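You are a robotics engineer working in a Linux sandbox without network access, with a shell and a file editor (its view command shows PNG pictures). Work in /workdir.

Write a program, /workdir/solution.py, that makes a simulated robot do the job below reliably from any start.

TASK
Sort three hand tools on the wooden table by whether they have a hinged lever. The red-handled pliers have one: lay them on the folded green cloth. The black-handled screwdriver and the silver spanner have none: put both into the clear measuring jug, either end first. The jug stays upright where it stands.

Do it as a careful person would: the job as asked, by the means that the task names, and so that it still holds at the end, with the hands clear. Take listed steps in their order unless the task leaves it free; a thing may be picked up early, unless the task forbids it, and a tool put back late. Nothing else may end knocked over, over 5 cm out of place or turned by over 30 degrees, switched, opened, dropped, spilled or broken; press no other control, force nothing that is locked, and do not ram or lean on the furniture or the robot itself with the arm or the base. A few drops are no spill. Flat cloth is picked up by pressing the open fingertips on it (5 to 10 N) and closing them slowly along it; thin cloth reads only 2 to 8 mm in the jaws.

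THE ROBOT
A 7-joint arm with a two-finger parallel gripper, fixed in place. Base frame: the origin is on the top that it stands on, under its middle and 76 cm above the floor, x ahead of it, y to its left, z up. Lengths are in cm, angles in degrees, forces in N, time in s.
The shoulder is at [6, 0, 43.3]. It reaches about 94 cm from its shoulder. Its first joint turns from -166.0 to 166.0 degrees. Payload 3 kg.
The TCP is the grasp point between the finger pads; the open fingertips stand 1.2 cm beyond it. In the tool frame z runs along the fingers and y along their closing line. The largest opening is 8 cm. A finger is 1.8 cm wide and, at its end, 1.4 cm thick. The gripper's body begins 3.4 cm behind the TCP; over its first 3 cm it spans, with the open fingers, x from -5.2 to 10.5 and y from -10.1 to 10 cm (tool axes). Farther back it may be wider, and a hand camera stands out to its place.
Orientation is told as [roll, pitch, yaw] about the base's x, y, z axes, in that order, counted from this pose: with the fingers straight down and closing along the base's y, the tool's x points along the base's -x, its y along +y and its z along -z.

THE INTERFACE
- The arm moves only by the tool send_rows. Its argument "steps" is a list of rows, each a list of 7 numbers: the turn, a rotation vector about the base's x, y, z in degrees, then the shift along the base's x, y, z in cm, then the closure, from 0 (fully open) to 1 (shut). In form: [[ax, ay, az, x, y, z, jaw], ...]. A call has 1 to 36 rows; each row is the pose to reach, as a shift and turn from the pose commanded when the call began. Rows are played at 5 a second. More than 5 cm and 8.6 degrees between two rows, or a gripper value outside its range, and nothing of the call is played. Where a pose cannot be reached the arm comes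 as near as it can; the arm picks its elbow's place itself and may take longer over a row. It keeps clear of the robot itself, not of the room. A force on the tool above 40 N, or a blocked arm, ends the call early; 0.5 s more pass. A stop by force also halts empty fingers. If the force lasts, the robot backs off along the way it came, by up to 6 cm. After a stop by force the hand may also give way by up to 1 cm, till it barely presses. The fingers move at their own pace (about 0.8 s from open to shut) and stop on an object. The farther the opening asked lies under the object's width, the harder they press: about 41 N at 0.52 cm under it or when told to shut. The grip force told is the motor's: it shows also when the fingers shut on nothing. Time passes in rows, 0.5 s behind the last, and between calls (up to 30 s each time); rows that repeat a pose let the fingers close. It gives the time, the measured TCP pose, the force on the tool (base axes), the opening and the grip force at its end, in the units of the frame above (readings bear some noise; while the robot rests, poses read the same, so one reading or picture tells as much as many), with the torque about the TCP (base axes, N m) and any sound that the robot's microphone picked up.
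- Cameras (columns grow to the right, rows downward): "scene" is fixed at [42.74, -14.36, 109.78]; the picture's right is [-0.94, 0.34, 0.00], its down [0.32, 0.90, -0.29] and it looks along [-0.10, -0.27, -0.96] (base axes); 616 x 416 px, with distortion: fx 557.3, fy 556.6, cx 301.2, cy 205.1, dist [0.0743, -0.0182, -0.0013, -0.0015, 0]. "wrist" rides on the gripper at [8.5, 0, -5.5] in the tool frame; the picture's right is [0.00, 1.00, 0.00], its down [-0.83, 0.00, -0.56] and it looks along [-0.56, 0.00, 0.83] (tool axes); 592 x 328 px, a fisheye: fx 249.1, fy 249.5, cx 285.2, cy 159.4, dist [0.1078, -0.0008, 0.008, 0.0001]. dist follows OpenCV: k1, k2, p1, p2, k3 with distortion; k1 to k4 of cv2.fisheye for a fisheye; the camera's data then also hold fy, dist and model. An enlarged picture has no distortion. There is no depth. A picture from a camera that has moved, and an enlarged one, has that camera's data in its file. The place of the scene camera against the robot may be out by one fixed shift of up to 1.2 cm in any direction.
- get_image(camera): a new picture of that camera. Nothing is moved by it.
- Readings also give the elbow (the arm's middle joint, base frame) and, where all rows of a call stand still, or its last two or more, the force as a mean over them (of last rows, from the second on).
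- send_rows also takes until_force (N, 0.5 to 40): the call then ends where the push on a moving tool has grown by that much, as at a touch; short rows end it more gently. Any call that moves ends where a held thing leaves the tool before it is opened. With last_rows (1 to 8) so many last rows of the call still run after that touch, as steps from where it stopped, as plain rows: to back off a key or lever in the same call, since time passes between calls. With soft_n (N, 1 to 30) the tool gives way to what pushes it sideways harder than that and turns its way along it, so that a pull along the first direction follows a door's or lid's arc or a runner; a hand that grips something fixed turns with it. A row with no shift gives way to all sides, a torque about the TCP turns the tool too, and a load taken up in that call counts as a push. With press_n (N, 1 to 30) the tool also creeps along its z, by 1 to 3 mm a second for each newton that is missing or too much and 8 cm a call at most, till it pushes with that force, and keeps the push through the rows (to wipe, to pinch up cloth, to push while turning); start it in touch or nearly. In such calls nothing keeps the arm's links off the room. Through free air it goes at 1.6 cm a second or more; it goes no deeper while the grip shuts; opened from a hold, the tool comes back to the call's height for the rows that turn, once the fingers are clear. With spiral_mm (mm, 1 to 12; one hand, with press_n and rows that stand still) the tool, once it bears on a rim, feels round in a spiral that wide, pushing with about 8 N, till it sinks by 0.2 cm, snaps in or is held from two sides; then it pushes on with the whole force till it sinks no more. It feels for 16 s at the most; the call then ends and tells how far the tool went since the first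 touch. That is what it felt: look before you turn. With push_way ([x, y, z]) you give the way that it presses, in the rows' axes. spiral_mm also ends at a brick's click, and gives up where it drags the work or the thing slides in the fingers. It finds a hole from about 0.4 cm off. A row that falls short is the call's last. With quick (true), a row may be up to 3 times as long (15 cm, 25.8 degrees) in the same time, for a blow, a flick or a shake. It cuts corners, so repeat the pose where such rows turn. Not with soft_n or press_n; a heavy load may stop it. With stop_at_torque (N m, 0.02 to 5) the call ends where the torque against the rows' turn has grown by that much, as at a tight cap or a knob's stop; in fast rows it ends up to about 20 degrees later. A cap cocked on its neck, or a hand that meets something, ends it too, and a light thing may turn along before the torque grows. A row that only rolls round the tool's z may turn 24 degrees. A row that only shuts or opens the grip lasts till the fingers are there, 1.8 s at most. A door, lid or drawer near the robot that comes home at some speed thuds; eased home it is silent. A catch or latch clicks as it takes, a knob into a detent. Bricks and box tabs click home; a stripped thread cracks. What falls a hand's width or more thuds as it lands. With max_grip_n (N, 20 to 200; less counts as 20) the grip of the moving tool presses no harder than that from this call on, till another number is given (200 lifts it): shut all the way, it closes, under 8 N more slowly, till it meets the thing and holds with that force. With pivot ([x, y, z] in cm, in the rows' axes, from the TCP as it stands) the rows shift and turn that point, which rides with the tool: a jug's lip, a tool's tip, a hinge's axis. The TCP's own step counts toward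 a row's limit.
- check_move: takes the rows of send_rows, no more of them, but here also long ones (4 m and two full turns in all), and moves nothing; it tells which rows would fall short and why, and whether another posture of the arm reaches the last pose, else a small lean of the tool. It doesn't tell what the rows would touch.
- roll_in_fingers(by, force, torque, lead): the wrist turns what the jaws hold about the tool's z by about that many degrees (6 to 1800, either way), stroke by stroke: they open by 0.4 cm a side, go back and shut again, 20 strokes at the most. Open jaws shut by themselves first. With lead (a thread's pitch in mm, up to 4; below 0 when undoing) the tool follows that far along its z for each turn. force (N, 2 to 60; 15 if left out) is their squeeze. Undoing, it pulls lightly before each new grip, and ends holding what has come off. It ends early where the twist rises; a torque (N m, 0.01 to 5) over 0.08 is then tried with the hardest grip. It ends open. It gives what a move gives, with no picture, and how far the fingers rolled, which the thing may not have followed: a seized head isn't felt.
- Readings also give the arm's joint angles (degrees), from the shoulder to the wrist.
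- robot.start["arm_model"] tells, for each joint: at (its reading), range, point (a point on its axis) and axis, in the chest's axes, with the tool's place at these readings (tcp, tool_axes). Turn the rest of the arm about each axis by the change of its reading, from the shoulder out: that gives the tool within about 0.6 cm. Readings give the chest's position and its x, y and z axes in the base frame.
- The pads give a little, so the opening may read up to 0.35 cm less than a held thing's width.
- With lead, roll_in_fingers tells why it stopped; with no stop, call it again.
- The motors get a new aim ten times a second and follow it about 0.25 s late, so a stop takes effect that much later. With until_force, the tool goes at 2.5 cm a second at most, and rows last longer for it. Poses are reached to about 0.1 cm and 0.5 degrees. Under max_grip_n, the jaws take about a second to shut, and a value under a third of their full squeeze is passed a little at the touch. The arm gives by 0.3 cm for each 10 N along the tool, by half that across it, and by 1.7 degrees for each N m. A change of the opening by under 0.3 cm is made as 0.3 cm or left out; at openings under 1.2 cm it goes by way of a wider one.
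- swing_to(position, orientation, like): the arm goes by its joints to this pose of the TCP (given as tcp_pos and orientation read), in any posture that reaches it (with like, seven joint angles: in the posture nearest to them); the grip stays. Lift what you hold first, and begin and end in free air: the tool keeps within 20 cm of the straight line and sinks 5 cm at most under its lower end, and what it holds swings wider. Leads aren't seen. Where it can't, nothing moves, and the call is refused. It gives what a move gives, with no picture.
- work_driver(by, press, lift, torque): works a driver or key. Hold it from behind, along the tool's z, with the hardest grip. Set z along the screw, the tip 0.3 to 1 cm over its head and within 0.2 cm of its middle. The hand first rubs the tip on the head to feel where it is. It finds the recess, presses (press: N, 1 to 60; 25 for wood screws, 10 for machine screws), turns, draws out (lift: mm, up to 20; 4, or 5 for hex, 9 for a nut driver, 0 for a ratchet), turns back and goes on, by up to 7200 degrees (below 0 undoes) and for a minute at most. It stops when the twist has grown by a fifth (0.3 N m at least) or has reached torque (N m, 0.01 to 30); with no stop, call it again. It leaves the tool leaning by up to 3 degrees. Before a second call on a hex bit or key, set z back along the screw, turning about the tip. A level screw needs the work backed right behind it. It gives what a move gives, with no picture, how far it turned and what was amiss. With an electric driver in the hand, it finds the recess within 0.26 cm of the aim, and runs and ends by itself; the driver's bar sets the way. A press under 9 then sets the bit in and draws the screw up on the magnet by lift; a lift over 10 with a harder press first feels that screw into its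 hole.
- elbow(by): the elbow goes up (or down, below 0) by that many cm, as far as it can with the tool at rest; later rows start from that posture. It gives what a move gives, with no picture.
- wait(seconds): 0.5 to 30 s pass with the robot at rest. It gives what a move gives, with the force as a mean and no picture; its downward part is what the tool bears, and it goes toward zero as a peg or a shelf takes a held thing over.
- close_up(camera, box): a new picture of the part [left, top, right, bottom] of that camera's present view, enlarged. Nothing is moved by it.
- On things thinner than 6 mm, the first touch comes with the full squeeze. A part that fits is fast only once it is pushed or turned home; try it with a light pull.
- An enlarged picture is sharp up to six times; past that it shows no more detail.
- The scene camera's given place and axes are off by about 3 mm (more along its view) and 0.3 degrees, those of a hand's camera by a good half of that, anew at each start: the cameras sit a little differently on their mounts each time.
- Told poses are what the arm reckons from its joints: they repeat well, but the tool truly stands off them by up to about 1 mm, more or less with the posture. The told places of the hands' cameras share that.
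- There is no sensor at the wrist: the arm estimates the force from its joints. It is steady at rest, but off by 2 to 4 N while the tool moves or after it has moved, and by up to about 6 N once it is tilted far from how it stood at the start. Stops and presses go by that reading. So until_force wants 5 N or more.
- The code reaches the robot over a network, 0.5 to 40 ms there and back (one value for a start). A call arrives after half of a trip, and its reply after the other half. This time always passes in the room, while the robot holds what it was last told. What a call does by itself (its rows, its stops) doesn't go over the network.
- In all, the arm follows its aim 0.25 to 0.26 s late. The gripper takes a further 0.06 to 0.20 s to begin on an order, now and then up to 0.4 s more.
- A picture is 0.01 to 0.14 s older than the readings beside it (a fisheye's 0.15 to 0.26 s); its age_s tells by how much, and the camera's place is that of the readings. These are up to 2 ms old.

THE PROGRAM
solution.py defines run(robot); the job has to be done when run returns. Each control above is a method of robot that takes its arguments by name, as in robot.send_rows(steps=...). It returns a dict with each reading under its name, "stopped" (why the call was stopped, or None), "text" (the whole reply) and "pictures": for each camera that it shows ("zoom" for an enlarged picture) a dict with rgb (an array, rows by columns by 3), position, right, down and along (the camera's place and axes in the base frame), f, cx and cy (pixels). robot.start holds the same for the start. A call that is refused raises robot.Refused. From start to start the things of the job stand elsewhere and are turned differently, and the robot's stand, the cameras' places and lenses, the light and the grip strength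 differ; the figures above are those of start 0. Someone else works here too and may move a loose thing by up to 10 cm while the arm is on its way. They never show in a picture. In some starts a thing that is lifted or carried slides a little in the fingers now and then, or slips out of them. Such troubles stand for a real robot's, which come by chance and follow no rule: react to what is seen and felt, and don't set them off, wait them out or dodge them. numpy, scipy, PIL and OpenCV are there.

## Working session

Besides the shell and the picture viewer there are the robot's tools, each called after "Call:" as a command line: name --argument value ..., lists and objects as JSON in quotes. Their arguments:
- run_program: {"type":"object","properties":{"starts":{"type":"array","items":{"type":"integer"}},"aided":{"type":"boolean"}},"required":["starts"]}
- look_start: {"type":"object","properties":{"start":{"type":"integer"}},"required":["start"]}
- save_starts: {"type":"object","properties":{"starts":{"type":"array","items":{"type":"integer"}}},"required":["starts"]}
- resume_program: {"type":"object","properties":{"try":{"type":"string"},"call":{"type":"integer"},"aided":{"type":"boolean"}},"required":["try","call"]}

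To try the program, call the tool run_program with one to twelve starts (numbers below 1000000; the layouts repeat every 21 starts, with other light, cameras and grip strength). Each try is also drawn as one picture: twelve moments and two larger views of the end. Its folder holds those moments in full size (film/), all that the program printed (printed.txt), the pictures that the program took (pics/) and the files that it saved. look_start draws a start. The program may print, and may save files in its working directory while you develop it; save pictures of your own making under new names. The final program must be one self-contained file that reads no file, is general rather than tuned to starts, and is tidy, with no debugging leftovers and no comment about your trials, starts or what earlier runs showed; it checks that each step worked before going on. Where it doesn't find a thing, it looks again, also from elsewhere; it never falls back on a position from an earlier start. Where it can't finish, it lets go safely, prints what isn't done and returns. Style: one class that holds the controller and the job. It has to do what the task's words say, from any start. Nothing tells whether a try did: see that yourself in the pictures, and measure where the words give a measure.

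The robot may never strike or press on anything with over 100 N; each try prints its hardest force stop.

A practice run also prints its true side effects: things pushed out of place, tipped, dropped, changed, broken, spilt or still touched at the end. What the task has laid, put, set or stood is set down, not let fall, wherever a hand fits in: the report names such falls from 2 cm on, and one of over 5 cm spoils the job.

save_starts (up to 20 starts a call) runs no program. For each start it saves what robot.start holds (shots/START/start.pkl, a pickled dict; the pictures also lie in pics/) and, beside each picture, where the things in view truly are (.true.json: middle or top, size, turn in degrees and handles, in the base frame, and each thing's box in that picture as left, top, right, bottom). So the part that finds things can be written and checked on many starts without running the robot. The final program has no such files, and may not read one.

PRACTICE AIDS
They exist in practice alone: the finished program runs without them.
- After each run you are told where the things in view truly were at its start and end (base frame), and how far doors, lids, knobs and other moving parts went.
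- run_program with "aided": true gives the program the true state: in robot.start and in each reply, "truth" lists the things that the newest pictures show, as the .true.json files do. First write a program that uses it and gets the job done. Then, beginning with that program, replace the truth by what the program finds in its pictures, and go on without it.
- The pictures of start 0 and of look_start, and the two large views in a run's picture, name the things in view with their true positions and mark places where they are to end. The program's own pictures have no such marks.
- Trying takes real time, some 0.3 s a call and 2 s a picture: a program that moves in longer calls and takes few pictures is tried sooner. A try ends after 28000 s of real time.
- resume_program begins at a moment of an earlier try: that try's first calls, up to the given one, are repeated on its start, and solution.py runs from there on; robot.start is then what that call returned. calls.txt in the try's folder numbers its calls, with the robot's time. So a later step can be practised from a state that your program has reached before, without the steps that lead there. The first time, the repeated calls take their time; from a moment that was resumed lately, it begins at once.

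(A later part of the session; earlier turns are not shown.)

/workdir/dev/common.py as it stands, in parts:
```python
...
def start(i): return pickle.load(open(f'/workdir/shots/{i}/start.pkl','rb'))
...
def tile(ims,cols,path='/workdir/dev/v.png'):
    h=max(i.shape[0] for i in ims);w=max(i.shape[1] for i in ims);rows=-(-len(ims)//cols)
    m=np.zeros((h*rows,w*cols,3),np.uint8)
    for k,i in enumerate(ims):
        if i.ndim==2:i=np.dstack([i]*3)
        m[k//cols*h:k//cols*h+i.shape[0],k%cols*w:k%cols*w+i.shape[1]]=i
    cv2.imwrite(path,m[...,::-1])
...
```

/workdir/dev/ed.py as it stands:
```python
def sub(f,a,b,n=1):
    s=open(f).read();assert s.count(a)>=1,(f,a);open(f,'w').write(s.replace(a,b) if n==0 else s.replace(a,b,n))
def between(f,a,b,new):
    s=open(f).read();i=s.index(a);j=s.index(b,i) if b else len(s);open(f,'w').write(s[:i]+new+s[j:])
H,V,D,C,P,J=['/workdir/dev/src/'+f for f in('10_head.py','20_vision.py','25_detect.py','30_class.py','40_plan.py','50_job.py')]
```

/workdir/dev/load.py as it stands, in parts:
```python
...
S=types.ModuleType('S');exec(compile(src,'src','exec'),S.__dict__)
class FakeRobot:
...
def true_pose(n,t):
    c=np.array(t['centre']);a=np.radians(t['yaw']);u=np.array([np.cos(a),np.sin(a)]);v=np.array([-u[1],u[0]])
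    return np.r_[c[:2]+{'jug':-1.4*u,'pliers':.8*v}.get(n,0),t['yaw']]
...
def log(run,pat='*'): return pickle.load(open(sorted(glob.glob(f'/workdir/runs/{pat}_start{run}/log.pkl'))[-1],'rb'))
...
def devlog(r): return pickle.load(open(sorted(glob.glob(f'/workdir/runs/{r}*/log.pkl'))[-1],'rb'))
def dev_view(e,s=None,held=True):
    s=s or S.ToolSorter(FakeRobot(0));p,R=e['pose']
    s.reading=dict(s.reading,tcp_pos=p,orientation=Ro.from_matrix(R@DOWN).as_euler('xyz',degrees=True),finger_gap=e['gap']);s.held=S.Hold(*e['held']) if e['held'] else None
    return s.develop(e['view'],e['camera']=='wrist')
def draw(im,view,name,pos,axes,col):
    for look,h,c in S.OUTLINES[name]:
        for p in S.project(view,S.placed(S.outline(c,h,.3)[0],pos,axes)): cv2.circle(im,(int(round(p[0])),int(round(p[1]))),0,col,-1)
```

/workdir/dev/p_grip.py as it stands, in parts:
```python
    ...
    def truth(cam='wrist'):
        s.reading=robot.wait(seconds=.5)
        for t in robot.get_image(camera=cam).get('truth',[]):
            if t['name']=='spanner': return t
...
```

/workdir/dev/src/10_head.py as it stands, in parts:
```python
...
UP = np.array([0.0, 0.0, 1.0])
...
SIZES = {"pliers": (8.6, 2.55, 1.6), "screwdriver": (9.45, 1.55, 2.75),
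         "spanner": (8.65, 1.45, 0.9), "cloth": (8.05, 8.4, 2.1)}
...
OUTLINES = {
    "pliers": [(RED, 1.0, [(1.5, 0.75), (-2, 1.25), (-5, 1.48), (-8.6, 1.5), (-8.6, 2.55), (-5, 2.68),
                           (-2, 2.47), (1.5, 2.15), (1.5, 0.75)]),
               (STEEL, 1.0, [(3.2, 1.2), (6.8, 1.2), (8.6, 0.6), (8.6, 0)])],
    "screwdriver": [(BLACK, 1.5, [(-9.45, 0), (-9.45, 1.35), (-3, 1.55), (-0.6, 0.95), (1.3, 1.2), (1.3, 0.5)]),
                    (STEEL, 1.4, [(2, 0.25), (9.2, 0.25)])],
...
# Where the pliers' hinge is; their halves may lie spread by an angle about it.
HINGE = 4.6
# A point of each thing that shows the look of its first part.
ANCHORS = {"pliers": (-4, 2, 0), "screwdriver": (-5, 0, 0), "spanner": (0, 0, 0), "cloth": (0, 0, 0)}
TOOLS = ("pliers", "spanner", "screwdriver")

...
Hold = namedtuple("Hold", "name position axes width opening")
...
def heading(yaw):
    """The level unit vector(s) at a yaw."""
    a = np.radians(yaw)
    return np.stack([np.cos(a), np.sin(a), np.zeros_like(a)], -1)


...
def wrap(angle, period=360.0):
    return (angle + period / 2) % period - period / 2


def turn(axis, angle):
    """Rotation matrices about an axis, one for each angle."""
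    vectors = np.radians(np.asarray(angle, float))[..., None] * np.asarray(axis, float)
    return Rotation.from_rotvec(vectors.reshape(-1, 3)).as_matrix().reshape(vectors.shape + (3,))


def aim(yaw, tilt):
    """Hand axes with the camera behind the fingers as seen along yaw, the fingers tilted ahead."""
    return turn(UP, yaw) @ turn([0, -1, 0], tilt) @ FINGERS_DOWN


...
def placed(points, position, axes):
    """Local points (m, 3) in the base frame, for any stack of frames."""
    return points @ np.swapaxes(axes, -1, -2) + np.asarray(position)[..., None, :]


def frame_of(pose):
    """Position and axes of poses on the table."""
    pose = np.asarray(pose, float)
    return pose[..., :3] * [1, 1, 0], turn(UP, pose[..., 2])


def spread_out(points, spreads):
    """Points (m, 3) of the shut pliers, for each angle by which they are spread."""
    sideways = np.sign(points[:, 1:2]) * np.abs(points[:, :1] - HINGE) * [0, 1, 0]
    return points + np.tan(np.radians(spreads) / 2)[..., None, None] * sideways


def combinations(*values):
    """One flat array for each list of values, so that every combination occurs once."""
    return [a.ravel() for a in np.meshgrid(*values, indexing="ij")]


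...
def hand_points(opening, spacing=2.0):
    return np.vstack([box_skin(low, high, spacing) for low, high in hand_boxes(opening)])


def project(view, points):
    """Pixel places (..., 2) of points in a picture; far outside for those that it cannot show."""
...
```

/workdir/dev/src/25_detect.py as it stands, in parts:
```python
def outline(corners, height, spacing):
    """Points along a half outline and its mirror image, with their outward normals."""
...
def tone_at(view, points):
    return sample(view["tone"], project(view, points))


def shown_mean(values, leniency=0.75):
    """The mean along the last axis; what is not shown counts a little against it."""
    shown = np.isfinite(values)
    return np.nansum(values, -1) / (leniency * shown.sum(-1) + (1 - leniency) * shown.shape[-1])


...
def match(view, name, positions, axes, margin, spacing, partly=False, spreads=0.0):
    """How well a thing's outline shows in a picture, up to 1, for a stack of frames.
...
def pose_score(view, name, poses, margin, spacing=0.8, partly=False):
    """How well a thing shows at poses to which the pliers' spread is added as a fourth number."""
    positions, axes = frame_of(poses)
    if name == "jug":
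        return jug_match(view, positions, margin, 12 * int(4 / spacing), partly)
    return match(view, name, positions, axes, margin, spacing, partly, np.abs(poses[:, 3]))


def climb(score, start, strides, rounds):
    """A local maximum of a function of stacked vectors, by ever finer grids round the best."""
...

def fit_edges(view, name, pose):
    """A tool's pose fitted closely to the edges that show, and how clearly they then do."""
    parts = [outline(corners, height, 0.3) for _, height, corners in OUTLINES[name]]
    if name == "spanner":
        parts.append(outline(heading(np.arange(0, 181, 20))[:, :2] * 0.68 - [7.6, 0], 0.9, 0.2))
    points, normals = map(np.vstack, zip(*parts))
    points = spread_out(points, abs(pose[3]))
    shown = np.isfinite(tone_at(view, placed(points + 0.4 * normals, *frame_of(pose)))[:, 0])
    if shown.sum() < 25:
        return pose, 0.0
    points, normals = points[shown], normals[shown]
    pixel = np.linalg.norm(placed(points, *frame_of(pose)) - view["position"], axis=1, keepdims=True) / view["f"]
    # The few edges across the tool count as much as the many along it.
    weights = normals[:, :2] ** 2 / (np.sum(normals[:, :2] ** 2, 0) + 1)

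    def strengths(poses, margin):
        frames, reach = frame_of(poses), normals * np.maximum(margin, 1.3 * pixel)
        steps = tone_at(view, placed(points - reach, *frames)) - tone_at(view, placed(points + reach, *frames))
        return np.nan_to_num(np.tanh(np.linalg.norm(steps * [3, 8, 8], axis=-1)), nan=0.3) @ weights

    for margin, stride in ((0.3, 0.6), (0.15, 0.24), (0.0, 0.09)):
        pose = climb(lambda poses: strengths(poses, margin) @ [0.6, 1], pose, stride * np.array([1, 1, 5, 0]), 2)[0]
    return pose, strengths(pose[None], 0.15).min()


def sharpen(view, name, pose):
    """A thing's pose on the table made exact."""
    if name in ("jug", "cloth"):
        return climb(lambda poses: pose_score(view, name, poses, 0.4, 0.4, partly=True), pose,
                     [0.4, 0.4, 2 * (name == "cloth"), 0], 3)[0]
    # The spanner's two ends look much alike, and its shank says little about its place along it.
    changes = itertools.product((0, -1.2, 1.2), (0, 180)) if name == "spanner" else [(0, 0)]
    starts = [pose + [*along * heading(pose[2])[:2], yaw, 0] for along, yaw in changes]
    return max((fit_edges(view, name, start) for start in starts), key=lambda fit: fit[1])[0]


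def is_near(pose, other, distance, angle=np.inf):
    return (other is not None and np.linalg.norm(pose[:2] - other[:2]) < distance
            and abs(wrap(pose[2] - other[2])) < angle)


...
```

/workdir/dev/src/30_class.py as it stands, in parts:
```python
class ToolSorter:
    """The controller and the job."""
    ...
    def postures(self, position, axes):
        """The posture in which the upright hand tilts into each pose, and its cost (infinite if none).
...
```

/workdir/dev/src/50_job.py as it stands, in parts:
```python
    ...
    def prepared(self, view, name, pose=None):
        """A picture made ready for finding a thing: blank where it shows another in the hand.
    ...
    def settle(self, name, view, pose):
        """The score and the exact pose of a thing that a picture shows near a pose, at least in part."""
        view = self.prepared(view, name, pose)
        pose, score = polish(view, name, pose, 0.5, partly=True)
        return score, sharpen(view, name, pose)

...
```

View /workdir/dev/v.png

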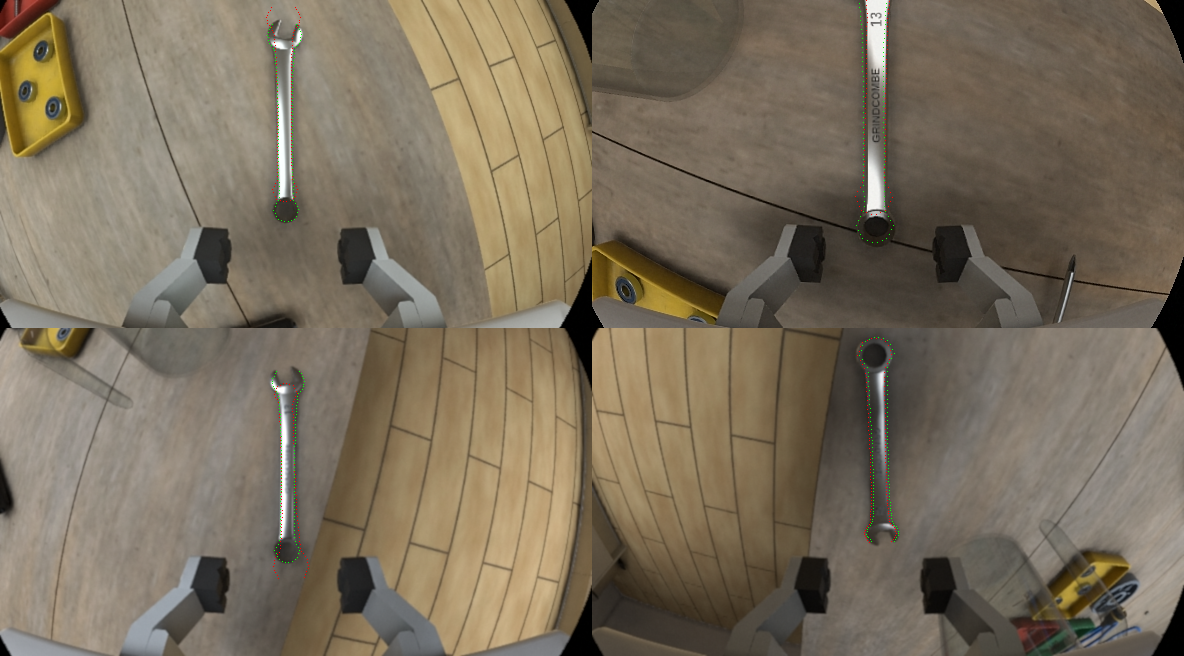

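```bash
cd /workdir/dev; python3 - <<'E'
from ed import *
between(D,'def fit_edges','def is_near','''def fit_edges(view, name, pose):
    """A tool's pose fitted closely to the edges that show, and how clearly they then do."""
    parts = [outline(corners, height, 0.3) for _, height, corners in OUTLINES[name]]
    if name == "spanner":
        parts.append(outline(heading(np.arange(0, 181, 20))[:, :2] * 0.68 + RING[:2], 0.9, 0.2))
    points, normals = map(np.vstack, zip(*parts))
    points = spread_out(points, abs(pose[3]))
    pixel = np.linalg.norm(placed(points, *frame_of(pose)) - view["position"], axis=1, keepdims=True) / view["f"]
    # The few edges across the tool count nearly as much as the many along it.
    weights = normals[:, :2] ** 2 / np.sum(normals[:, :2] ** 2, 0) @ [0.6, 1]

    def strength(poses, margin):
        frames, reach = frame_of(poses), normals * np.maximum(margin, 1.3 * pixel)
        steps = tone_at(view, placed(points - reach, *frames)) - tone_at(view, placed(points + reach, *frames))
        edges = np.nan_to_num(np.tanh(np.linalg.norm(steps * [3, 8, 8], axis=-1)), nan=0.3) @ weights
        if name == "spanner":
            hole = tone_at(view, placed(RING + 0.45 * heading(np.arange(0, 360, 45)), *frames))[..., 0]
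            edges += 0.4 * np.nan_to_num(np.tanh(-2.5 * hole)).mean(-1)
        return edges

    for margin, stride in ((0.3, 0.6), (0.15, 0.24), (0.0, 0.09)):
        pose = climb(lambda poses: strength(poses, margin), pose, stride * np.array([1, 1, 5, 0]), 2)[0]
    return pose, strength(pose[None], 0.15)[0]


def sharpen(view, name, pose):
    """A thing's pose on the table made exact."""
    if name in ("jug", "cloth"):
        return climb(lambda poses: pose_score(view, name, poses, 0.4, 0.4, partly=True), pose,
                     [0.4, 0.4, 2 * (name == "cloth"), 0], 3)[0]
    # The spanner's two ends look much alike, and its shank says little about its place along it.
    changes = itertools.product((0, -1.2, 1.2), (0, 180)) if name == "spanner" else [(0, 0)]
    starts = [pose + [*along * heading(pose[2])[:2], yaw, 0] for along, yaw in changes]
    return max((fit_edges(view, name, start) for start in starts), key=lambda fit: fit[1])[0]


''')
sub(H,'''HINGE = 4.6
''','''HINGE = 4.6
# The middle of the dark hole in the spanner's ring.
RING = np.array([-7.6, 0.0, 0.8])
''')
E
cat > t_sp.py <<'E'
from load import *
import warnings;warnings.simplefilter('ignore')
np.set_printoptions(suppress=True,precision=2,linewidth=200)
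n=sys.argv[1];rng=np.random.default_rng(0);seen=set();R=[]
for f in sorted(glob.glob('/workdir/runs/*/log.pkl')):
  L=pickle.load(open(f,'rb'))
  if not isinstance(L,list) or not L or 'T' not in L[0] or 'held' not in L[0]: continue
  for i,e in enumerate(L):
    if e['camera']!='wrist' or n not in e['T'] or e['held'] or 'yaw' not in e['T'][n] or e['T'][n]['centre'][2]>1.6: continue
    t=np.append(true_pose(n,e['T'][n]),0);px=S.project(e['view'],t[:3]*[1,1,0]);dist=np.linalg.norm(e['view']['position']-t[:3]*[1,1,0])
    key=(f.split('_')[1],*(e['pose'][0]/3).round(),*t.round())
    if abs(px[0]-290)>110 or abs(px[1]-140)>100 or dist>56 or key in seen: continue
    seen.add(key);s=S.ToolSorter(FakeRobot(0));v=dev_view(e,s);s.things=dict(e['things'])
    sc,q=s.settle(n,v,t+[*rng.normal(0,.4,2),rng.normal(0,2)+180*rng.integers(2)*(n=='spanner'),0]);d=q-t;d[:2]=(np.r_[d[:2],0]@S.turn(S.UP,t[2]))[:2];d[2]=S.wrap(d[2])
    R.append([dist,sc,*d[:3]])
    if abs(d[0])>(.35 if dist<32 else .8) or abs(d[2])>4 or sc<.5: print(f.split('/')[3],i,round(dist),round(sc,2),d)
R=np.array(R)
for m in(R[:,0]<32,R[:,0]>=32): print(m.sum(),'score pct',np.percentile(R[m,1],[0,10,50]),'abs err med',np.median(abs(R[m,2:]),0),'mean',np.median(R[m,2:],0))
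E
python3 t_sp.py spanner; python3 t_sp.py screwdriver
```

```text
011_start13 21 19 0.39 [ 0.06 -0.19 -0.39  0.  ]
014_start13 69 55 0.47 [-0.38 -0.01 -0.71  0.  ]
014_start9 62 51 0.83 [  -0.04   -0.46 -176.37    0.  ]
014_start9 63 52 0.78 [  -0.06   -0.11 -178.65    0.  ]
014_start9 79 50 0.9 [  0.15   0.11 178.3    0.  ]
014_start9 92 50 0.81 [  0.19   0.16 179.05   0.  ]
014_start9 108 50 0.89 [  0.04   0.16 178.58   0.  ]
16 score pct [0.39 0.6  0.75] abs err med [0.04 0.06 0.34] mean [-0.01  0.01 -0.25]
97 score pct [0.47 0.62 0.8 ] abs err med [0.16 0.15 0.62] mean [0.04 0.04 0.07]
010_start19 28 17 0.64 [-0.47 -0.01  0.97  0.  ]
2 score pct [0.64 0.66 0.78] abs err med [0.25 0.04 0.73] mean [-0.25  0.03  0.73]
73 score pct [0.72 0.8  0.89] abs err med [0.11 0.15 0.28] mean [-0.07 -0.07  0.15]
```

```bash
cd /workdir/dev; cat > t_hold.py <<'E'
from load import *
import warnings,time;warnings.simplefilter('ignore')
np.set_printoptions(suppress=True,precision=2,linewidth=200)
ims=[]
for r,ids in (('014_start9',(18,24,27,56,57,59,68,82,85,100,116)),('014_start13',(18,40,50,82)),('011_start13',(27,28,33,34,18)),('011_start9',(22,)),('010_start13',(19,))):
  L=devlog(r)
  for i in ids:
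    e=L[i];s=S.ToolSorter(FakeRobot(0));v=dev_view(e,s);s.things=dict(e['things']);h=s.held;p,R=e['pose'];v=s.prepared(v,h.name);t0=time.time()
    slides,sags,pivots=S.combinations(np.arange(-3,3.1,.5),[-1,-.5,0,.5],np.arange(-60,61,4))
    turned=S.turn([0,1,0],pivots);axes=turned@h.axes;pos=(turned@(h.position+slides[:,None]*h.axes[:,0]+sags[:,None]*h.axes[:,2])[...,None])[...,0]
    sc=S.match(v,h.name,p+pos@R.T,R@axes,.3,.5,partly=True);k=sc.argmax();k0=((slides==0)&(sags==0)&(pivots==0)).argmax()
    c=((np.array(e['T'][h.name]['centre'])-p)@R-h.position)@h.axes-[0,-.8*(h.name=='pliers'),S.SIZES[h.name][2]/2]
    print(r,i,h.name,'nominal',sc[k0].round(2),'best',sc[k].round(2),slides[k],sags[k],pivots[k],'centre',((pos[k]-h.position)@h.axes)[[0,2]],'true',c[[0,2]],round(time.time()-t0,2))
    im=e['view']['rgb'].copy();draw(im,v,h.name,p+R@h.position,R@h.axes,(0,255,0));draw(im,v,h.name,p+R@pos[k],R@axes[k],(255,0,0));cv2.putText(im,f'{r} #{i}',(4,14),0,.5,(255,255,0));ims.append(im[:,130:450])
tile(ims[:20],5)
E
python3 t_hold.py
```

```text
014_start9 18 pliers nominal 0.83 best 0.85 0.0 0.0 16 centre [ 0.44 -0.11] true [-0.1  -0.01] 0.03
014_start9 24 pliers nominal 0.13 best 0.42 -1.5 0.5 40 centre [-0.35 -0.61] true [-0.67 -0.55] 0.03
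014_start9 27 pliers nominal 0.02 best 0.32 3.0 0.5 56 centre [2.79 2.94] true [-0.8  -0.89] 0.03
014_start9 56 spanner nominal 0.21 best 0.43 1.0 0.0 36 centre [0.3  5.36] true [-0.08 -0.52] 0.02
014_start9 57 spanner nominal 0.24 best 0.68 -3.0 -1.0 -60 centre [-7.55 -3.69] true [-0.13 -0.94] 0.02
014_start9 59 spanner nominal 0.25 best 0.71 -1.0 0.0 -60 centre [-5.68 -4.92] true [-0.18 -1.49] 0.02
014_start9 68 spanner nominal 0.28 best 0.38 0.5 -0.5 56 centre [-1.33  7.14] true [-0.18 -0.91] 0.02
014_start9 82 spanner nominal 0.08 best 0.27 -2.0 0.0 60 centre [-3.42  5.65] true [-0.18 -0.89] 0.02
014_start9 85 spanner nominal 0.56 best 0.65 1.0 0.5 24 centre [0.7  4.09] true [-0.12 -1.36] 0.02
014_start9 100 spanner nominal 0.53 best 0.58 -1.0 0.0 0 centre [-1.  0.] true [-0.11 -0.11] 0.02
014_start9 116 spanner nominal 0.53 best 0.58 -1.0 0.5 -4 centre [-1.09  0.04] true [-0.08 -0.59] 0.02
014_start13 18 pliers nominal 0.72 best 0.77 -0.5 -1.0 8 centre [-0.13 -1.13] true [0.01 0.02] 0.03
014_start13 40 spanner nominal 0.46 best 0.52 -0.5 -0.5 -8 centre [-0.86 -1.47] true [ 0.04 -0.06] 0.02
014_start13 50 spanner nominal 0.42 best 0.6 0.0 0.5 -60 centre [-4.75 -5.53] true [ 0.03 -0.27] 0.02
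014_start13 82 pliers nominal 0.8 best 0.81 -0.5 -0.5 12 centre [-0.06 -0.68] true [ 0.05 -0.01] 0.03
011_start13 27 spanner nominal 0.67 best 0.72 0.0 -1.0 36 centre [0.08 3.96] true [ 0.08 -0.1 ] 0.02
011_start13 28 spanner nominal -0.06 best 0.28 2.5 -1.0 52 centre [0.67 7.96] true [ 0.13 -0.04] 0.02
011_start13 33 screwdriver nominal 0.84 best 0.87 -0.5 0.5 4 centre [-0.44  1.  ] true [ 0.04 -0.08] 0.02
011_start13 34 screwdriver nominal 0.23 best 0.34 -2.5 0.5 48 centre [-3.37  4.65] true [0.1  0.01] 0.02
011_start13 18 pliers nominal 0.9 best 0.91 0.0 0.5 -4 centre [0.08 0.46] true [-0.04  0.02] 0.03
011_start9 22 spanner nominal 0.81 best 0.86 -3.0 0.5 -56 centre [-5.94 -2.83] true [ 0.04 -0.09] 0.02
010_start13 19 pliers nominal 0.74 best 0.89 1.0 0.0 4 centre [ 0.89 -0.02] true [ 0.61 -0.06] 0.03
```

View /workdir/dev/v.png

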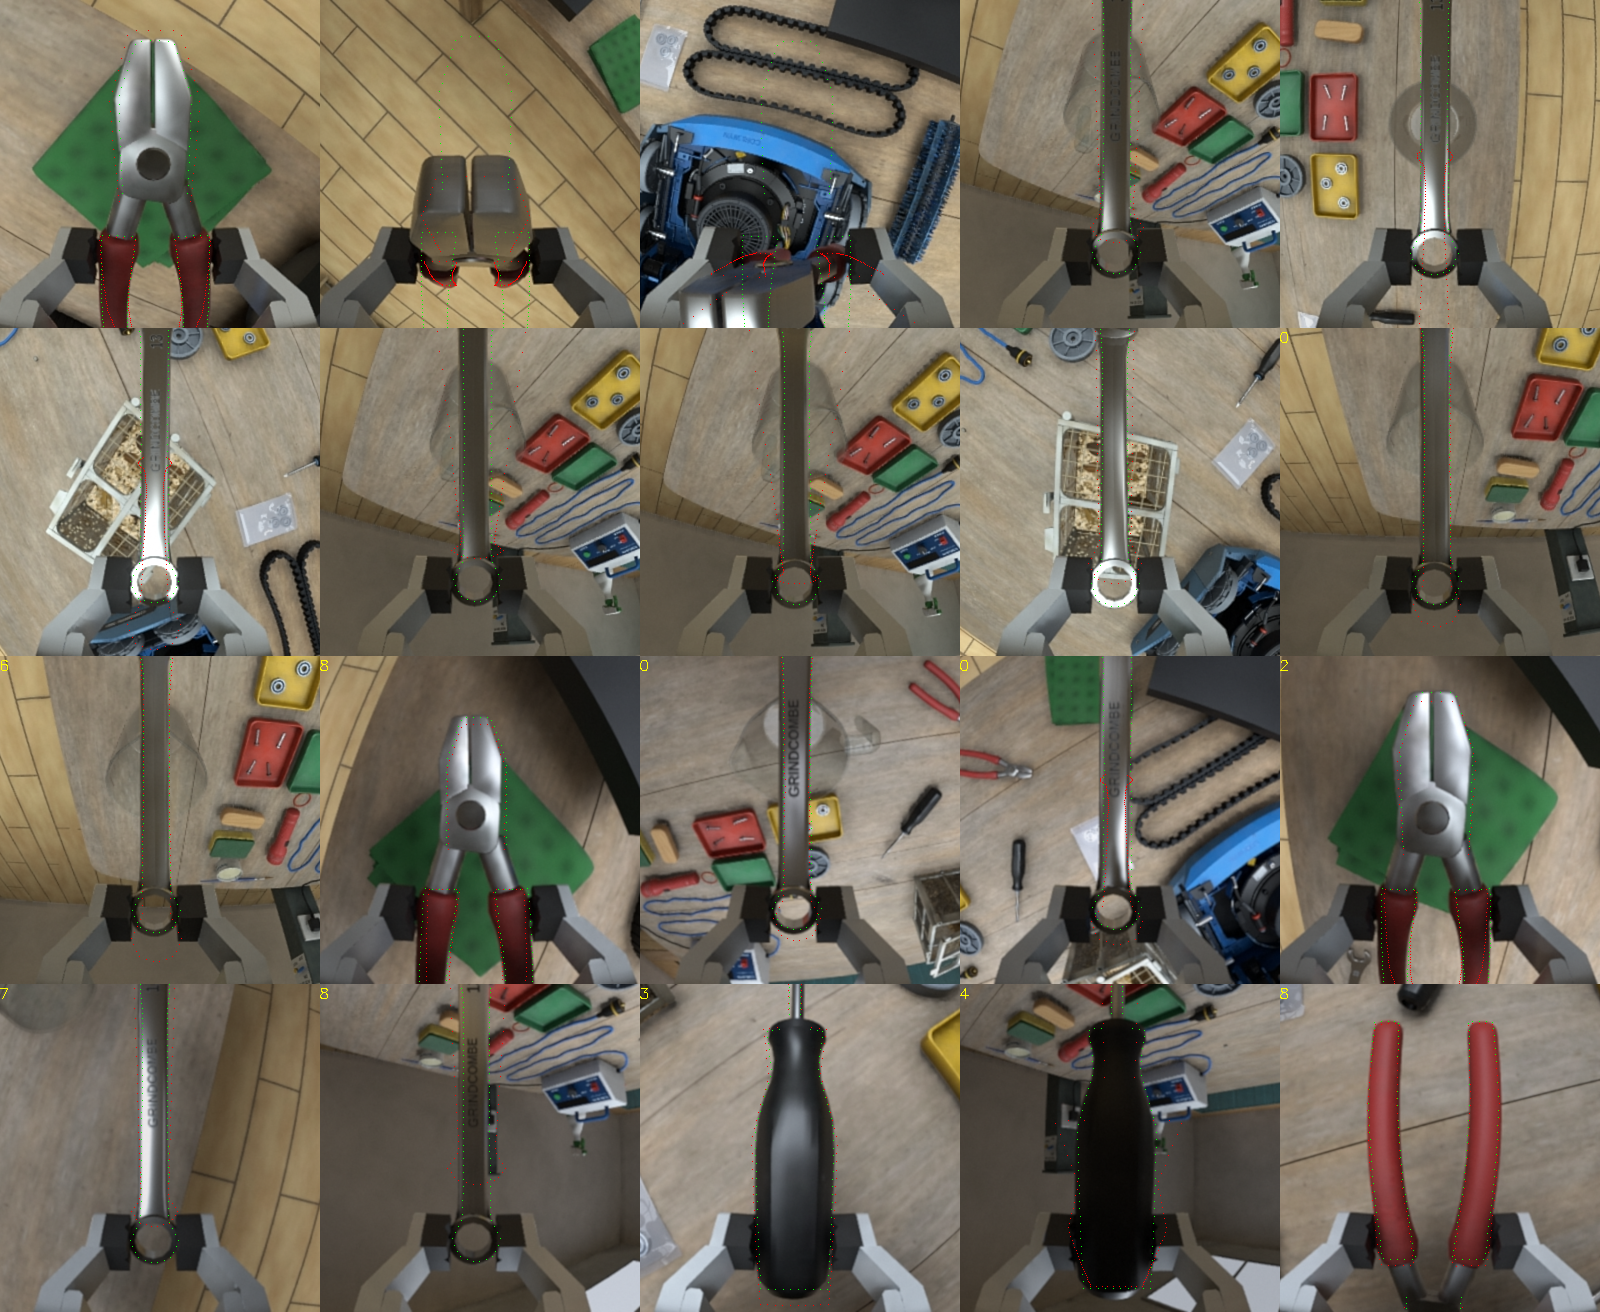

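```bash
cd /workdir/dev; ls ../runs/017_start2/pics | head -4; ls ../runs/017_start2/pics | wc -l; python3 - <<'E'
from ed import *
sub(D,'def sharpen(','''def edge_match(view, name, positions, axes):
    """How well edges of any colour run along a near tool's outline, for a stack of frames."""
    points, normals = map(np.vstack, zip(*[outline(corners, height, 0.25) for _, height, corners in OUTLINES[name]]))
    steps = [tone_at(view, placed(points + 0.17 * way, positions, axes))
             - tone_at(view, placed(points - 0.17 * way, positions, axes)) for way in (normals, np.cross(normals, UP))]
    across, along = np.tanh(np.linalg.norm(np.array(steps) * [3, 8, 8], axis=-1))
    return shown_mean(across - along, 0.85)


def sharpen(''')
E
cat > t_hold.py <<'E'
from load import *
import warnings,time;warnings.simplefilter('ignore')
np.set_printoptions(suppress=True,precision=2,linewidth=200)
ims=[];E=[]
for r,ids in (('014_start9',(18,24,27,56,57,59,68,82,85,100,116)),('014_start13',(18,40,50,82)),('011_start13',(27,28,33,34,18)),('011_start9',(22,)),('010_start13',(19,))):
  L=devlog(r)
  for i in ids:
    e=L[i];h=S.Hold(*e['held']);p,R=e['pose'];E.append((f'{r} {i}',e,(((np.array(e['T'][h.name]['centre'])-p)@R-h.position)@h.axes-[0,-.8*(h.name=='pliers'),S.SIZES[h.name][2]/2])[[0,2]]))
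fs=sorted(glob.glob('/workdir/runs/017_start2/pics/*wrist.png'))
if fs and len(sys.argv)>1:
  CF=[(-7.6,-39),(-7.6,-39),(-7.6,-30),(-7.6,-20),(-5.3,-39),(-5.3,-30),(-5.3,-20),(-5.3,-10)]
  for k in map(int,sys.argv[1].split(',')):
    j=json.load(open(fs[k].replace('.png','.json')));v={a:np.array(b) if isinstance(b,list) else b for a,b in j.items()};v['rgb']=cv2.imread(fs[k])[...,::-1].copy()
    A=np.c_[v['right'],v['down'],v['along']];B=np.c_[[0,1,0],[-.827,0,-.562],[-.562,0,.827]];R=Ro.from_matrix(A@B.T).as_matrix();p=v['position']-R@[8.5,0,-5.5]
    axes=S.aim(180,-30.);hh=-(S.hand_points(4,30)@axes[2]).min();E.append((f'017 {k}',dict(view=v,pose=(p,R),gap=1.25,camera='wrist',things={},held=('spanner',-np.array([-5.3,0,hh])@axes,axes.T,1.2,5)),0))
for tag,e,c in E:
    s=S.ToolSorter(FakeRobot(0));v=dev_view(e,s);h=s.held;p,R=e['pose'];t0=time.time()
    slides,sags,pivots=S.combinations(np.arange(-2,2.1,.25),[-.6,-.3,0,.3],np.arange(-75,76,3))
    turned=S.turn([0,1,0],pivots);axes=turned@h.axes;pos=(turned@(h.position+slides[:,None]*h.axes[:,0]+sags[:,None]*h.axes[:,2])[...,None])[...,0]
    sc=S.edge_match(v,h.name,p+pos@R.T,R@axes);k=sc.argmax();near=(abs(slides)<=.75)&(abs(pivots)<=9)
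    print(tag,h.name,'near',sc[near].max().round(2),'far',sc[abs(pivots)>20].max().round(2),'best',slides[k],sags[k],pivots[k],'centre',((pos[k]-h.position)@h.axes)[[0,2]],'true',c,round(time.time()-t0,2))
    im=e['view']['rgb'].copy();draw(im,v,h.name,p+R@h.position,R@h.axes,(0,255,0));draw(im,v,h.name,p+R@pos[k],R@axes[k],(255,0,0));ims.append(im[:,160:420])
tile(ims[-6:],6)
E
python3 t_hold.py 43,44,45,46,47,48
```

```text
000_scene.json
000_scene.png
000_wrist.json
000_wrist.png
196
014_start9 18 pliers near 0.36 far 0.53 best -0.75 -0.6 54 centre [ 1.52 -0.82] true [-0.1  -0.01] 0.38
014_start9 24 pliers near 0.05 far 0.33 best -1.5 0.3 45 centre [-0.02 -0.83] true [-0.67 -0.55] 0.26
014_start9 27 pliers near -0.04 far 0.5 best 1.0 0.3 51 centre [1.8  1.06] true [-0.8  -0.89] 0.3
014_start9 56 spanner near 0.65 far 0.57 best 0.0 0.0 -12 centre [-0.5  -1.55] true [-0.08 -0.52] 0.21
014_start9 57 spanner near 0.61 far 0.54 best -0.25 0.0 -3 centre [-0.34 -0.38] true [-0.13 -0.94] 0.2
014_start9 59 spanner near 0.61 far 0.57 best 0.25 -0.6 -9 centre [-0.19 -1.8 ] true [-0.18 -1.49] 0.21
014_start9 68 spanner near 0.38 far 0.4 best 0.5 0.0 -51 centre [-3.74 -5.7 ] true [-0.18 -0.91] 0.2
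014_start9 82 spanner near 0.48 far 0.44 best -0.25 0.0 0 centre [-0.25  0.  ] true [-0.18 -0.89] 0.2
014_start9 85 spanner near 0.58 far 0.63 best 0.75 0.3 -42 centre [-2.26 -4.95] true [-0.12 -1.36] 0.2
014_start9 100 spanner near 0.56 far 0.46 best -0.25 0.3 0 centre [-0.25  0.3 ] true [-0.11 -0.11] 0.2
014_start9 116 spanner near 0.6 far 0.53 best -0.25 0.3 3 centre [-0.19  0.69] true [-0.08 -0.59] 0.2
014_start13 18 pliers near 0.29 far 0.55 best -2.0 -0.6 72 centre [ 1.89 -1.55] true [0.01 0.02] 0.39
014_start13 40 spanner near 0.51 far 0.5 best 0.0 0.3 -12 centre [-0.44 -1.25] true [ 0.04 -0.06] 0.18
014_start13 50 spanner near 0.5 far 0.49 best 0.25 -0.6 -12 centre [-0.38 -2.18] true [ 0.03 -0.27] 0.19
014_start13 82 pliers near 0.41 far 0.52 best -1.5 -0.3 72 centre [ 1.68 -1.04] true [ 0.05 -0.01] 0.28
011_start13 27 spanner near 0.65 far 0.63 best -1.5 -0.3 6 centre [-1.33  0.35] true [ 0.08 -0.1 ] 0.16
011_start13 28 spanner near 0.45 far 0.53 best 1.0 0.3 -27 centre [-0.53 -3.46] true [ 0.13 -0.04] 0.17
011_start13 33 screwdriver near 0.56 far 0.58 best 0.5 0.3 -18 centre [-0.3  -2.14] true [ 0.04 -0.08] 0.17
011_start13 34 screwdriver near 0.42 far 0.44 best 1.5 -0.3 -15 centre [ 0.7  -2.59] true [0.1  0.01] 0.2
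011_start13 18 pliers near 0.62 far 0.41 best 0.75 0.3 3 centre [0.68 0.29] true [-0.04  0.02] 0.32
011_start9 22 spanner near 0.63 far 0.65 best 0.5 0.0 -39 centre [-2.31 -4.74] true [ 0.04 -0.09] 0.16
010_start13 19 pliers near 0.6 far 0.42 best 1.5 0.3 6 centre [1.36 0.21] true [ 0.61 -0.06] 0.29
017 43 spanner near 0.57 far 0.48 best 0.25 -0.6 -9 centre [-0.15 -1.44] true 0 0.15
017 44 spanner near 0.17 far 0.4 best 2.0 -0.3 -42 centre [-1.07 -4.73] true 0 0.18
017 45 spanner near 0.26 far 0.43 best 2.0 -0.6 -27 centre [ 0.26 -3.69] true 0 0.16
017 46 spanner near 0.53 far 0.47 best -0.25 -0.6 3 centre [-0.15 -0.33] true 0 0.17
017 47 spanner near 0.38 far 0.56 best 1.0 0.3 -54 centre [-2.56 -4.31] true 0 0.16
017 48 spanner near 0.37 far 0.51 best -0.5 0.3 -30 centre [-1.74 -1.94] true 0 0.17
```

View /workdir/dev/v.png

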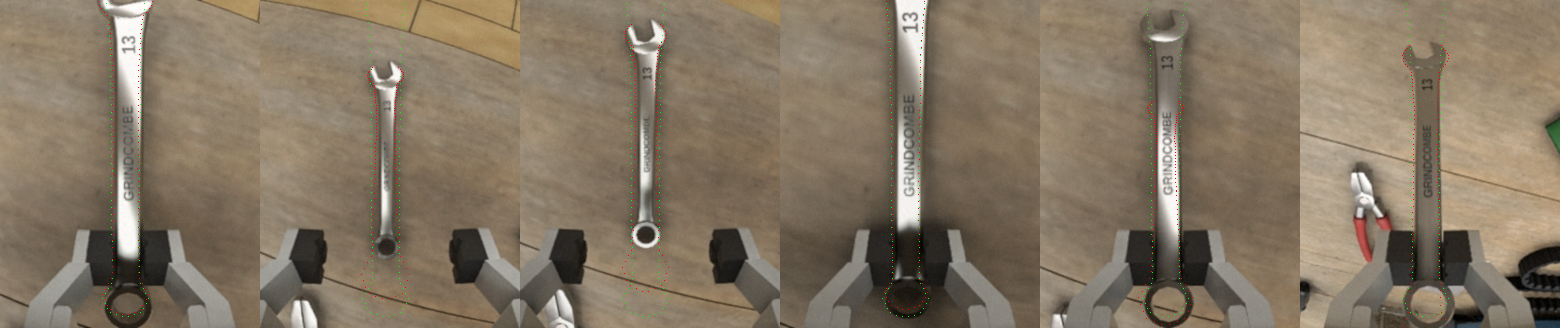

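```bash
cd /workdir/dev; python3 - <<'E'
from ed import *
between(D,'def edge_match','def sharpen','')
from load import *
np.set_printoptions(suppress=True,precision=0,linewidth=200)
s=S.ToolSorter(FakeRobot(0))
for z in (12,25,35,42,48):
    r=np.arange(38,72,4.);P=s.shoulder*[1,1,0]+np.c_[r,0*r,0*r+z]
    j,c=s.postures(P,S.aim(0*r+45,0.));print(z,'q2',j[:,1],'q4',j[:,3])
print(r)
for i in range(0,21,2):
    st=start(i);cam=st['pictures']['scene'];m=cam['position']-cam['along']*cam['position'][2]/cam['along'][2];T=truth(i);c=np.array([t['centre'][:2] for t in T.values()])
    print(i,'look-at',m[:2],'mean',c.mean(0),'spread',np.linalg.norm(c-c.mean(0),axis=1).max().round(),'from look-at',np.linalg.norm(c-m[:2],axis=1).max().round(),'tcp',np.array(st['tcp_pos']))
E
grep -n "leaning\|in_place" ../runs/014_start9/dev.txt; tail -12 ../runs/014_start9/dev.txt | cut -c1-200; grep -n "GLIDE\|raise_elbow" ../runs/014_start13/dev.txt | head -12 | cut -c1-260
```

```text
12 q2 [19. 22. 25. 28. 32. 36. 41. 46. 52.] q4 [157. 150. 142. 135. 127. 118. 109.  99.  88.]
25 q2 [-8. -2.  4.  9. 14. 20. 25. 31. 38.] q4 [160. 153. 145. 137. 129. 121. 112. 102.  90.]
35 q2 [-23. -15.  -9.  -2.   4.  10.  17.  24.  31.] q4 [155. 149. 141. 134. 126. 118. 108.  98.  87.]
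42 q2 [-29. -21. -14.  -7.  -1.   6.  13.  20.  28.] q4 [149. 143. 136. 129. 121. 113. 103.  93.  81.]
48 q2 [-32. -24. -17. -10.  -3.   4.  11.  19.  28.] q4 [142. 136. 130. 123. 115. 106.  97.  86.  73.]
[38. 42. 46. 50. 54. 58. 62. 66. 70.]
0 look-at [ 32. -45.] mean [ 41. -36.] spread 28.0 from look-at 30.0 tcp [ 20. -48.  39.]
2 look-at [57.  7.] mean [58. 14.] spread 39.0 from look-at 46.0 tcp [28. 43. 44.]
4 look-at [ 49. -37.] mean [ 52. -36.] spread 38.0 from look-at 40.0 tcp [ 37. -32.  46.]
6 look-at [39. 42.] mean [42. 44.] spread 35.0 from look-at 31.0 tcp [ 5. 52. 40.]
8 look-at [58.  4.] mean [61.  7.] spread 35.0 from look-at 34.0 tcp [41. 25. 40.]
10 look-at [38. 56.] mean [41. 55.] spread 39.0 from look-at 39.0 tcp [24. 46. 46.]
12 look-at [63. -2.] mean [62.  1.] spread 37.0 from look-at 36.0 tcp [ 42. -18.  40.]
14 look-at [31. 48.] mean [38. 45.] spread 28.0 from look-at 28.0 tcp [48.  5. 45.]
16 look-at [75.  0.] mean [ 78. -13.] spread 41.0 from look-at 44.0 tcp [ 45. -19.  38.]
18 look-at [54. 13.] mean [63.  9.] spread 25.0 from look-at 31.0 tcp [ 43. -18.  40.]
20 look-at [58. -6.] mean [ 67. -15.] spread 40.0 from look-at 47.0 tcp [ 47. -13.  42.]
204: 1028   leaning spanner #118 0.34 mid [98.7  5.8  9.2] true [97.2, 5.4, 8.6]
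205: 1028 in_place spanner -> True
 1046 PRINT Starting this step afresh: the arm did not reach the screwdriver.
 1046 plan screwdriver upright -> (6, np.float64(25.1))
 1049   GLIDE failed [  -2.   31.    8.  102.   -6.   47. -111.] to [72.  6. 25.] ['<genexpr>', 'advance', 'take', 'reach'] would fall short: row 25, 26, 27, 28, 29, 30 (row 25: joint 7 at its end (1 
 1049   GLIDE failed [  -2.   31.    8.  102.   -6.   47. -111.] to [72.  6. 25.] ['<genexpr>', 'advance', 'take', 'reach'] would fall short: row 25, 26, 27, 28, 29, 30 (row 25: joint 7 at its end (1 
 1049   GLIDE failed [  -2.   31.    8.  102.   -6.   47. -111.] to [72.  6. 25.] ['<genexpr>', 'advance', 'take', 'reach'] would fall short: row 25, 26, 27, 28, 29, 30 (row 25: joint 7 at its end (1 
 1049   GLIDE failed [  -2.   31.    8.  102.   -6.   47. -111.] to [72.  6. 25.] ['<genexpr>', 'advance', 'take', 'reach'] would fall short: row 25, 26, 27, 28, 29, 30 (row 25: joint 7 at its end (1 
 1049   GLIDE failed [  -2.   31.    8.  102.   -6.   47. -111.] to [72.  6. 25.] ['<genexpr>', 'advance', 'take', 'reach'] would fall short: row 25, 26, 27, 28, 29, 30 (row 25: joint 7 at its end (1 
 1049   GLIDE failed [  -2.   31.    8.  102.   -6.   47. -111.] to [72.  6. 25.] ['<genexpr>', 'advance', 'take', 'reach'] would fall short: row 25, 26, 27, 28, 29, 30 (row 25: joint 7 at its end (1 
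 1049 PRINT Starting this step afresh: the arm did not reach the screwdriver.
 1049 PRINT Not done: the pliers could not be brought to the cloth.
 1049 PRINT Not done: the screwdriver could not be brought to the jug.
 1049 end ['spanner']
5:   45 raise_elbow -> None
26:  189 raise_elbow -> None
43:  271 raise_elbow -> None
59:  360 raise_elbow -> None
72:  431 raise_elbow -> None
73:  433   GLIDE failed [-10.  14.  -4. 152.   4.  14. -57.] to [-11. -10.  30.] ['hover_over', 'travel_to_best', 'reach'] would fall short: row 9, 10, 11, 12, 13, 14, 15, 16, 17, 18, 19, 20, 21, 22, 23, 24, 25, 26, 27, 28, 29, 30, 3
74:  436   GLIDE failed [ -3.  14. -10. 151.   8.  15. -28.] to [-6. -6. 34.] ['hover_over', 'travel_to_best', 'reach'] would fall short: row 9, 10, 11, 12, 13, 14, 15, 16, 17, 18, 19, 20, 21, 22, 23, 24, 25, 26, 27, 28, 29, 30, 3
75:  437   GLIDE failed [ -4.  14.  -9. 151.   8.  15. -33.] to [-13.  -8.  29.] ['hover_over', 'travel_to_best', 'reach'] would fall short: row 8, 9, 10, 11, 12, 13, 14, 15, 16, 17, 18, 19, 20, 21, 22, 23, 24, 25, 26, 27, 28, 29, 30
76:  441   GLIDE failed [-17.  14.   1. 152.  -1.  15. -80.] to [ -8. -10.  32.] ['hover_over', 'travel_to_best', 'reach'] would fall short: row 10, 11, 12, 13, 14, 15, 16, 17, 18, 19, 20, 21, 22, 23, 24, 25, 26, 27, 28, 29, 30, 31 (
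77:  446   GLIDE failed [  0.  14. -13. 151.  12.  15.  -9.] to [-8. -4. 34.] ['hover_over', 'travel_to_best', 'reach'] would fall short: row 8, 9, 10, 11, 12, 13, 14, 15, 16, 17, 18, 19, 20, 21, 22, 23, 24, 25, 26, 27, 28, 29, 30
78:  447   GLIDE failed [  0.  14. -13. 151.  12.  15.  -9.] to [-14.  -6.  29.] ['hover_over', 'travel_to_best', 'reach'] would fall short: row 7, 8, 9, 10, 11, 12, 13, 14, 15, 16, 17, 18, 19, 20, 21, 22, 23, 24, 25, 26, 27, 28, 29,
79:  450   GLIDE failed [  6.  15. -18. 151.  17.  15.  15.] to [-14.  -3.  29.] ['hover_over', 'travel_to_best', 'reach'] would fall short: row 7, 8, 9, 10, 11, 12, 13, 14, 15, 16, 17, 18, 19, 20, 21, 22, 23, 24, 25, 26, 27, 28, 29,
```

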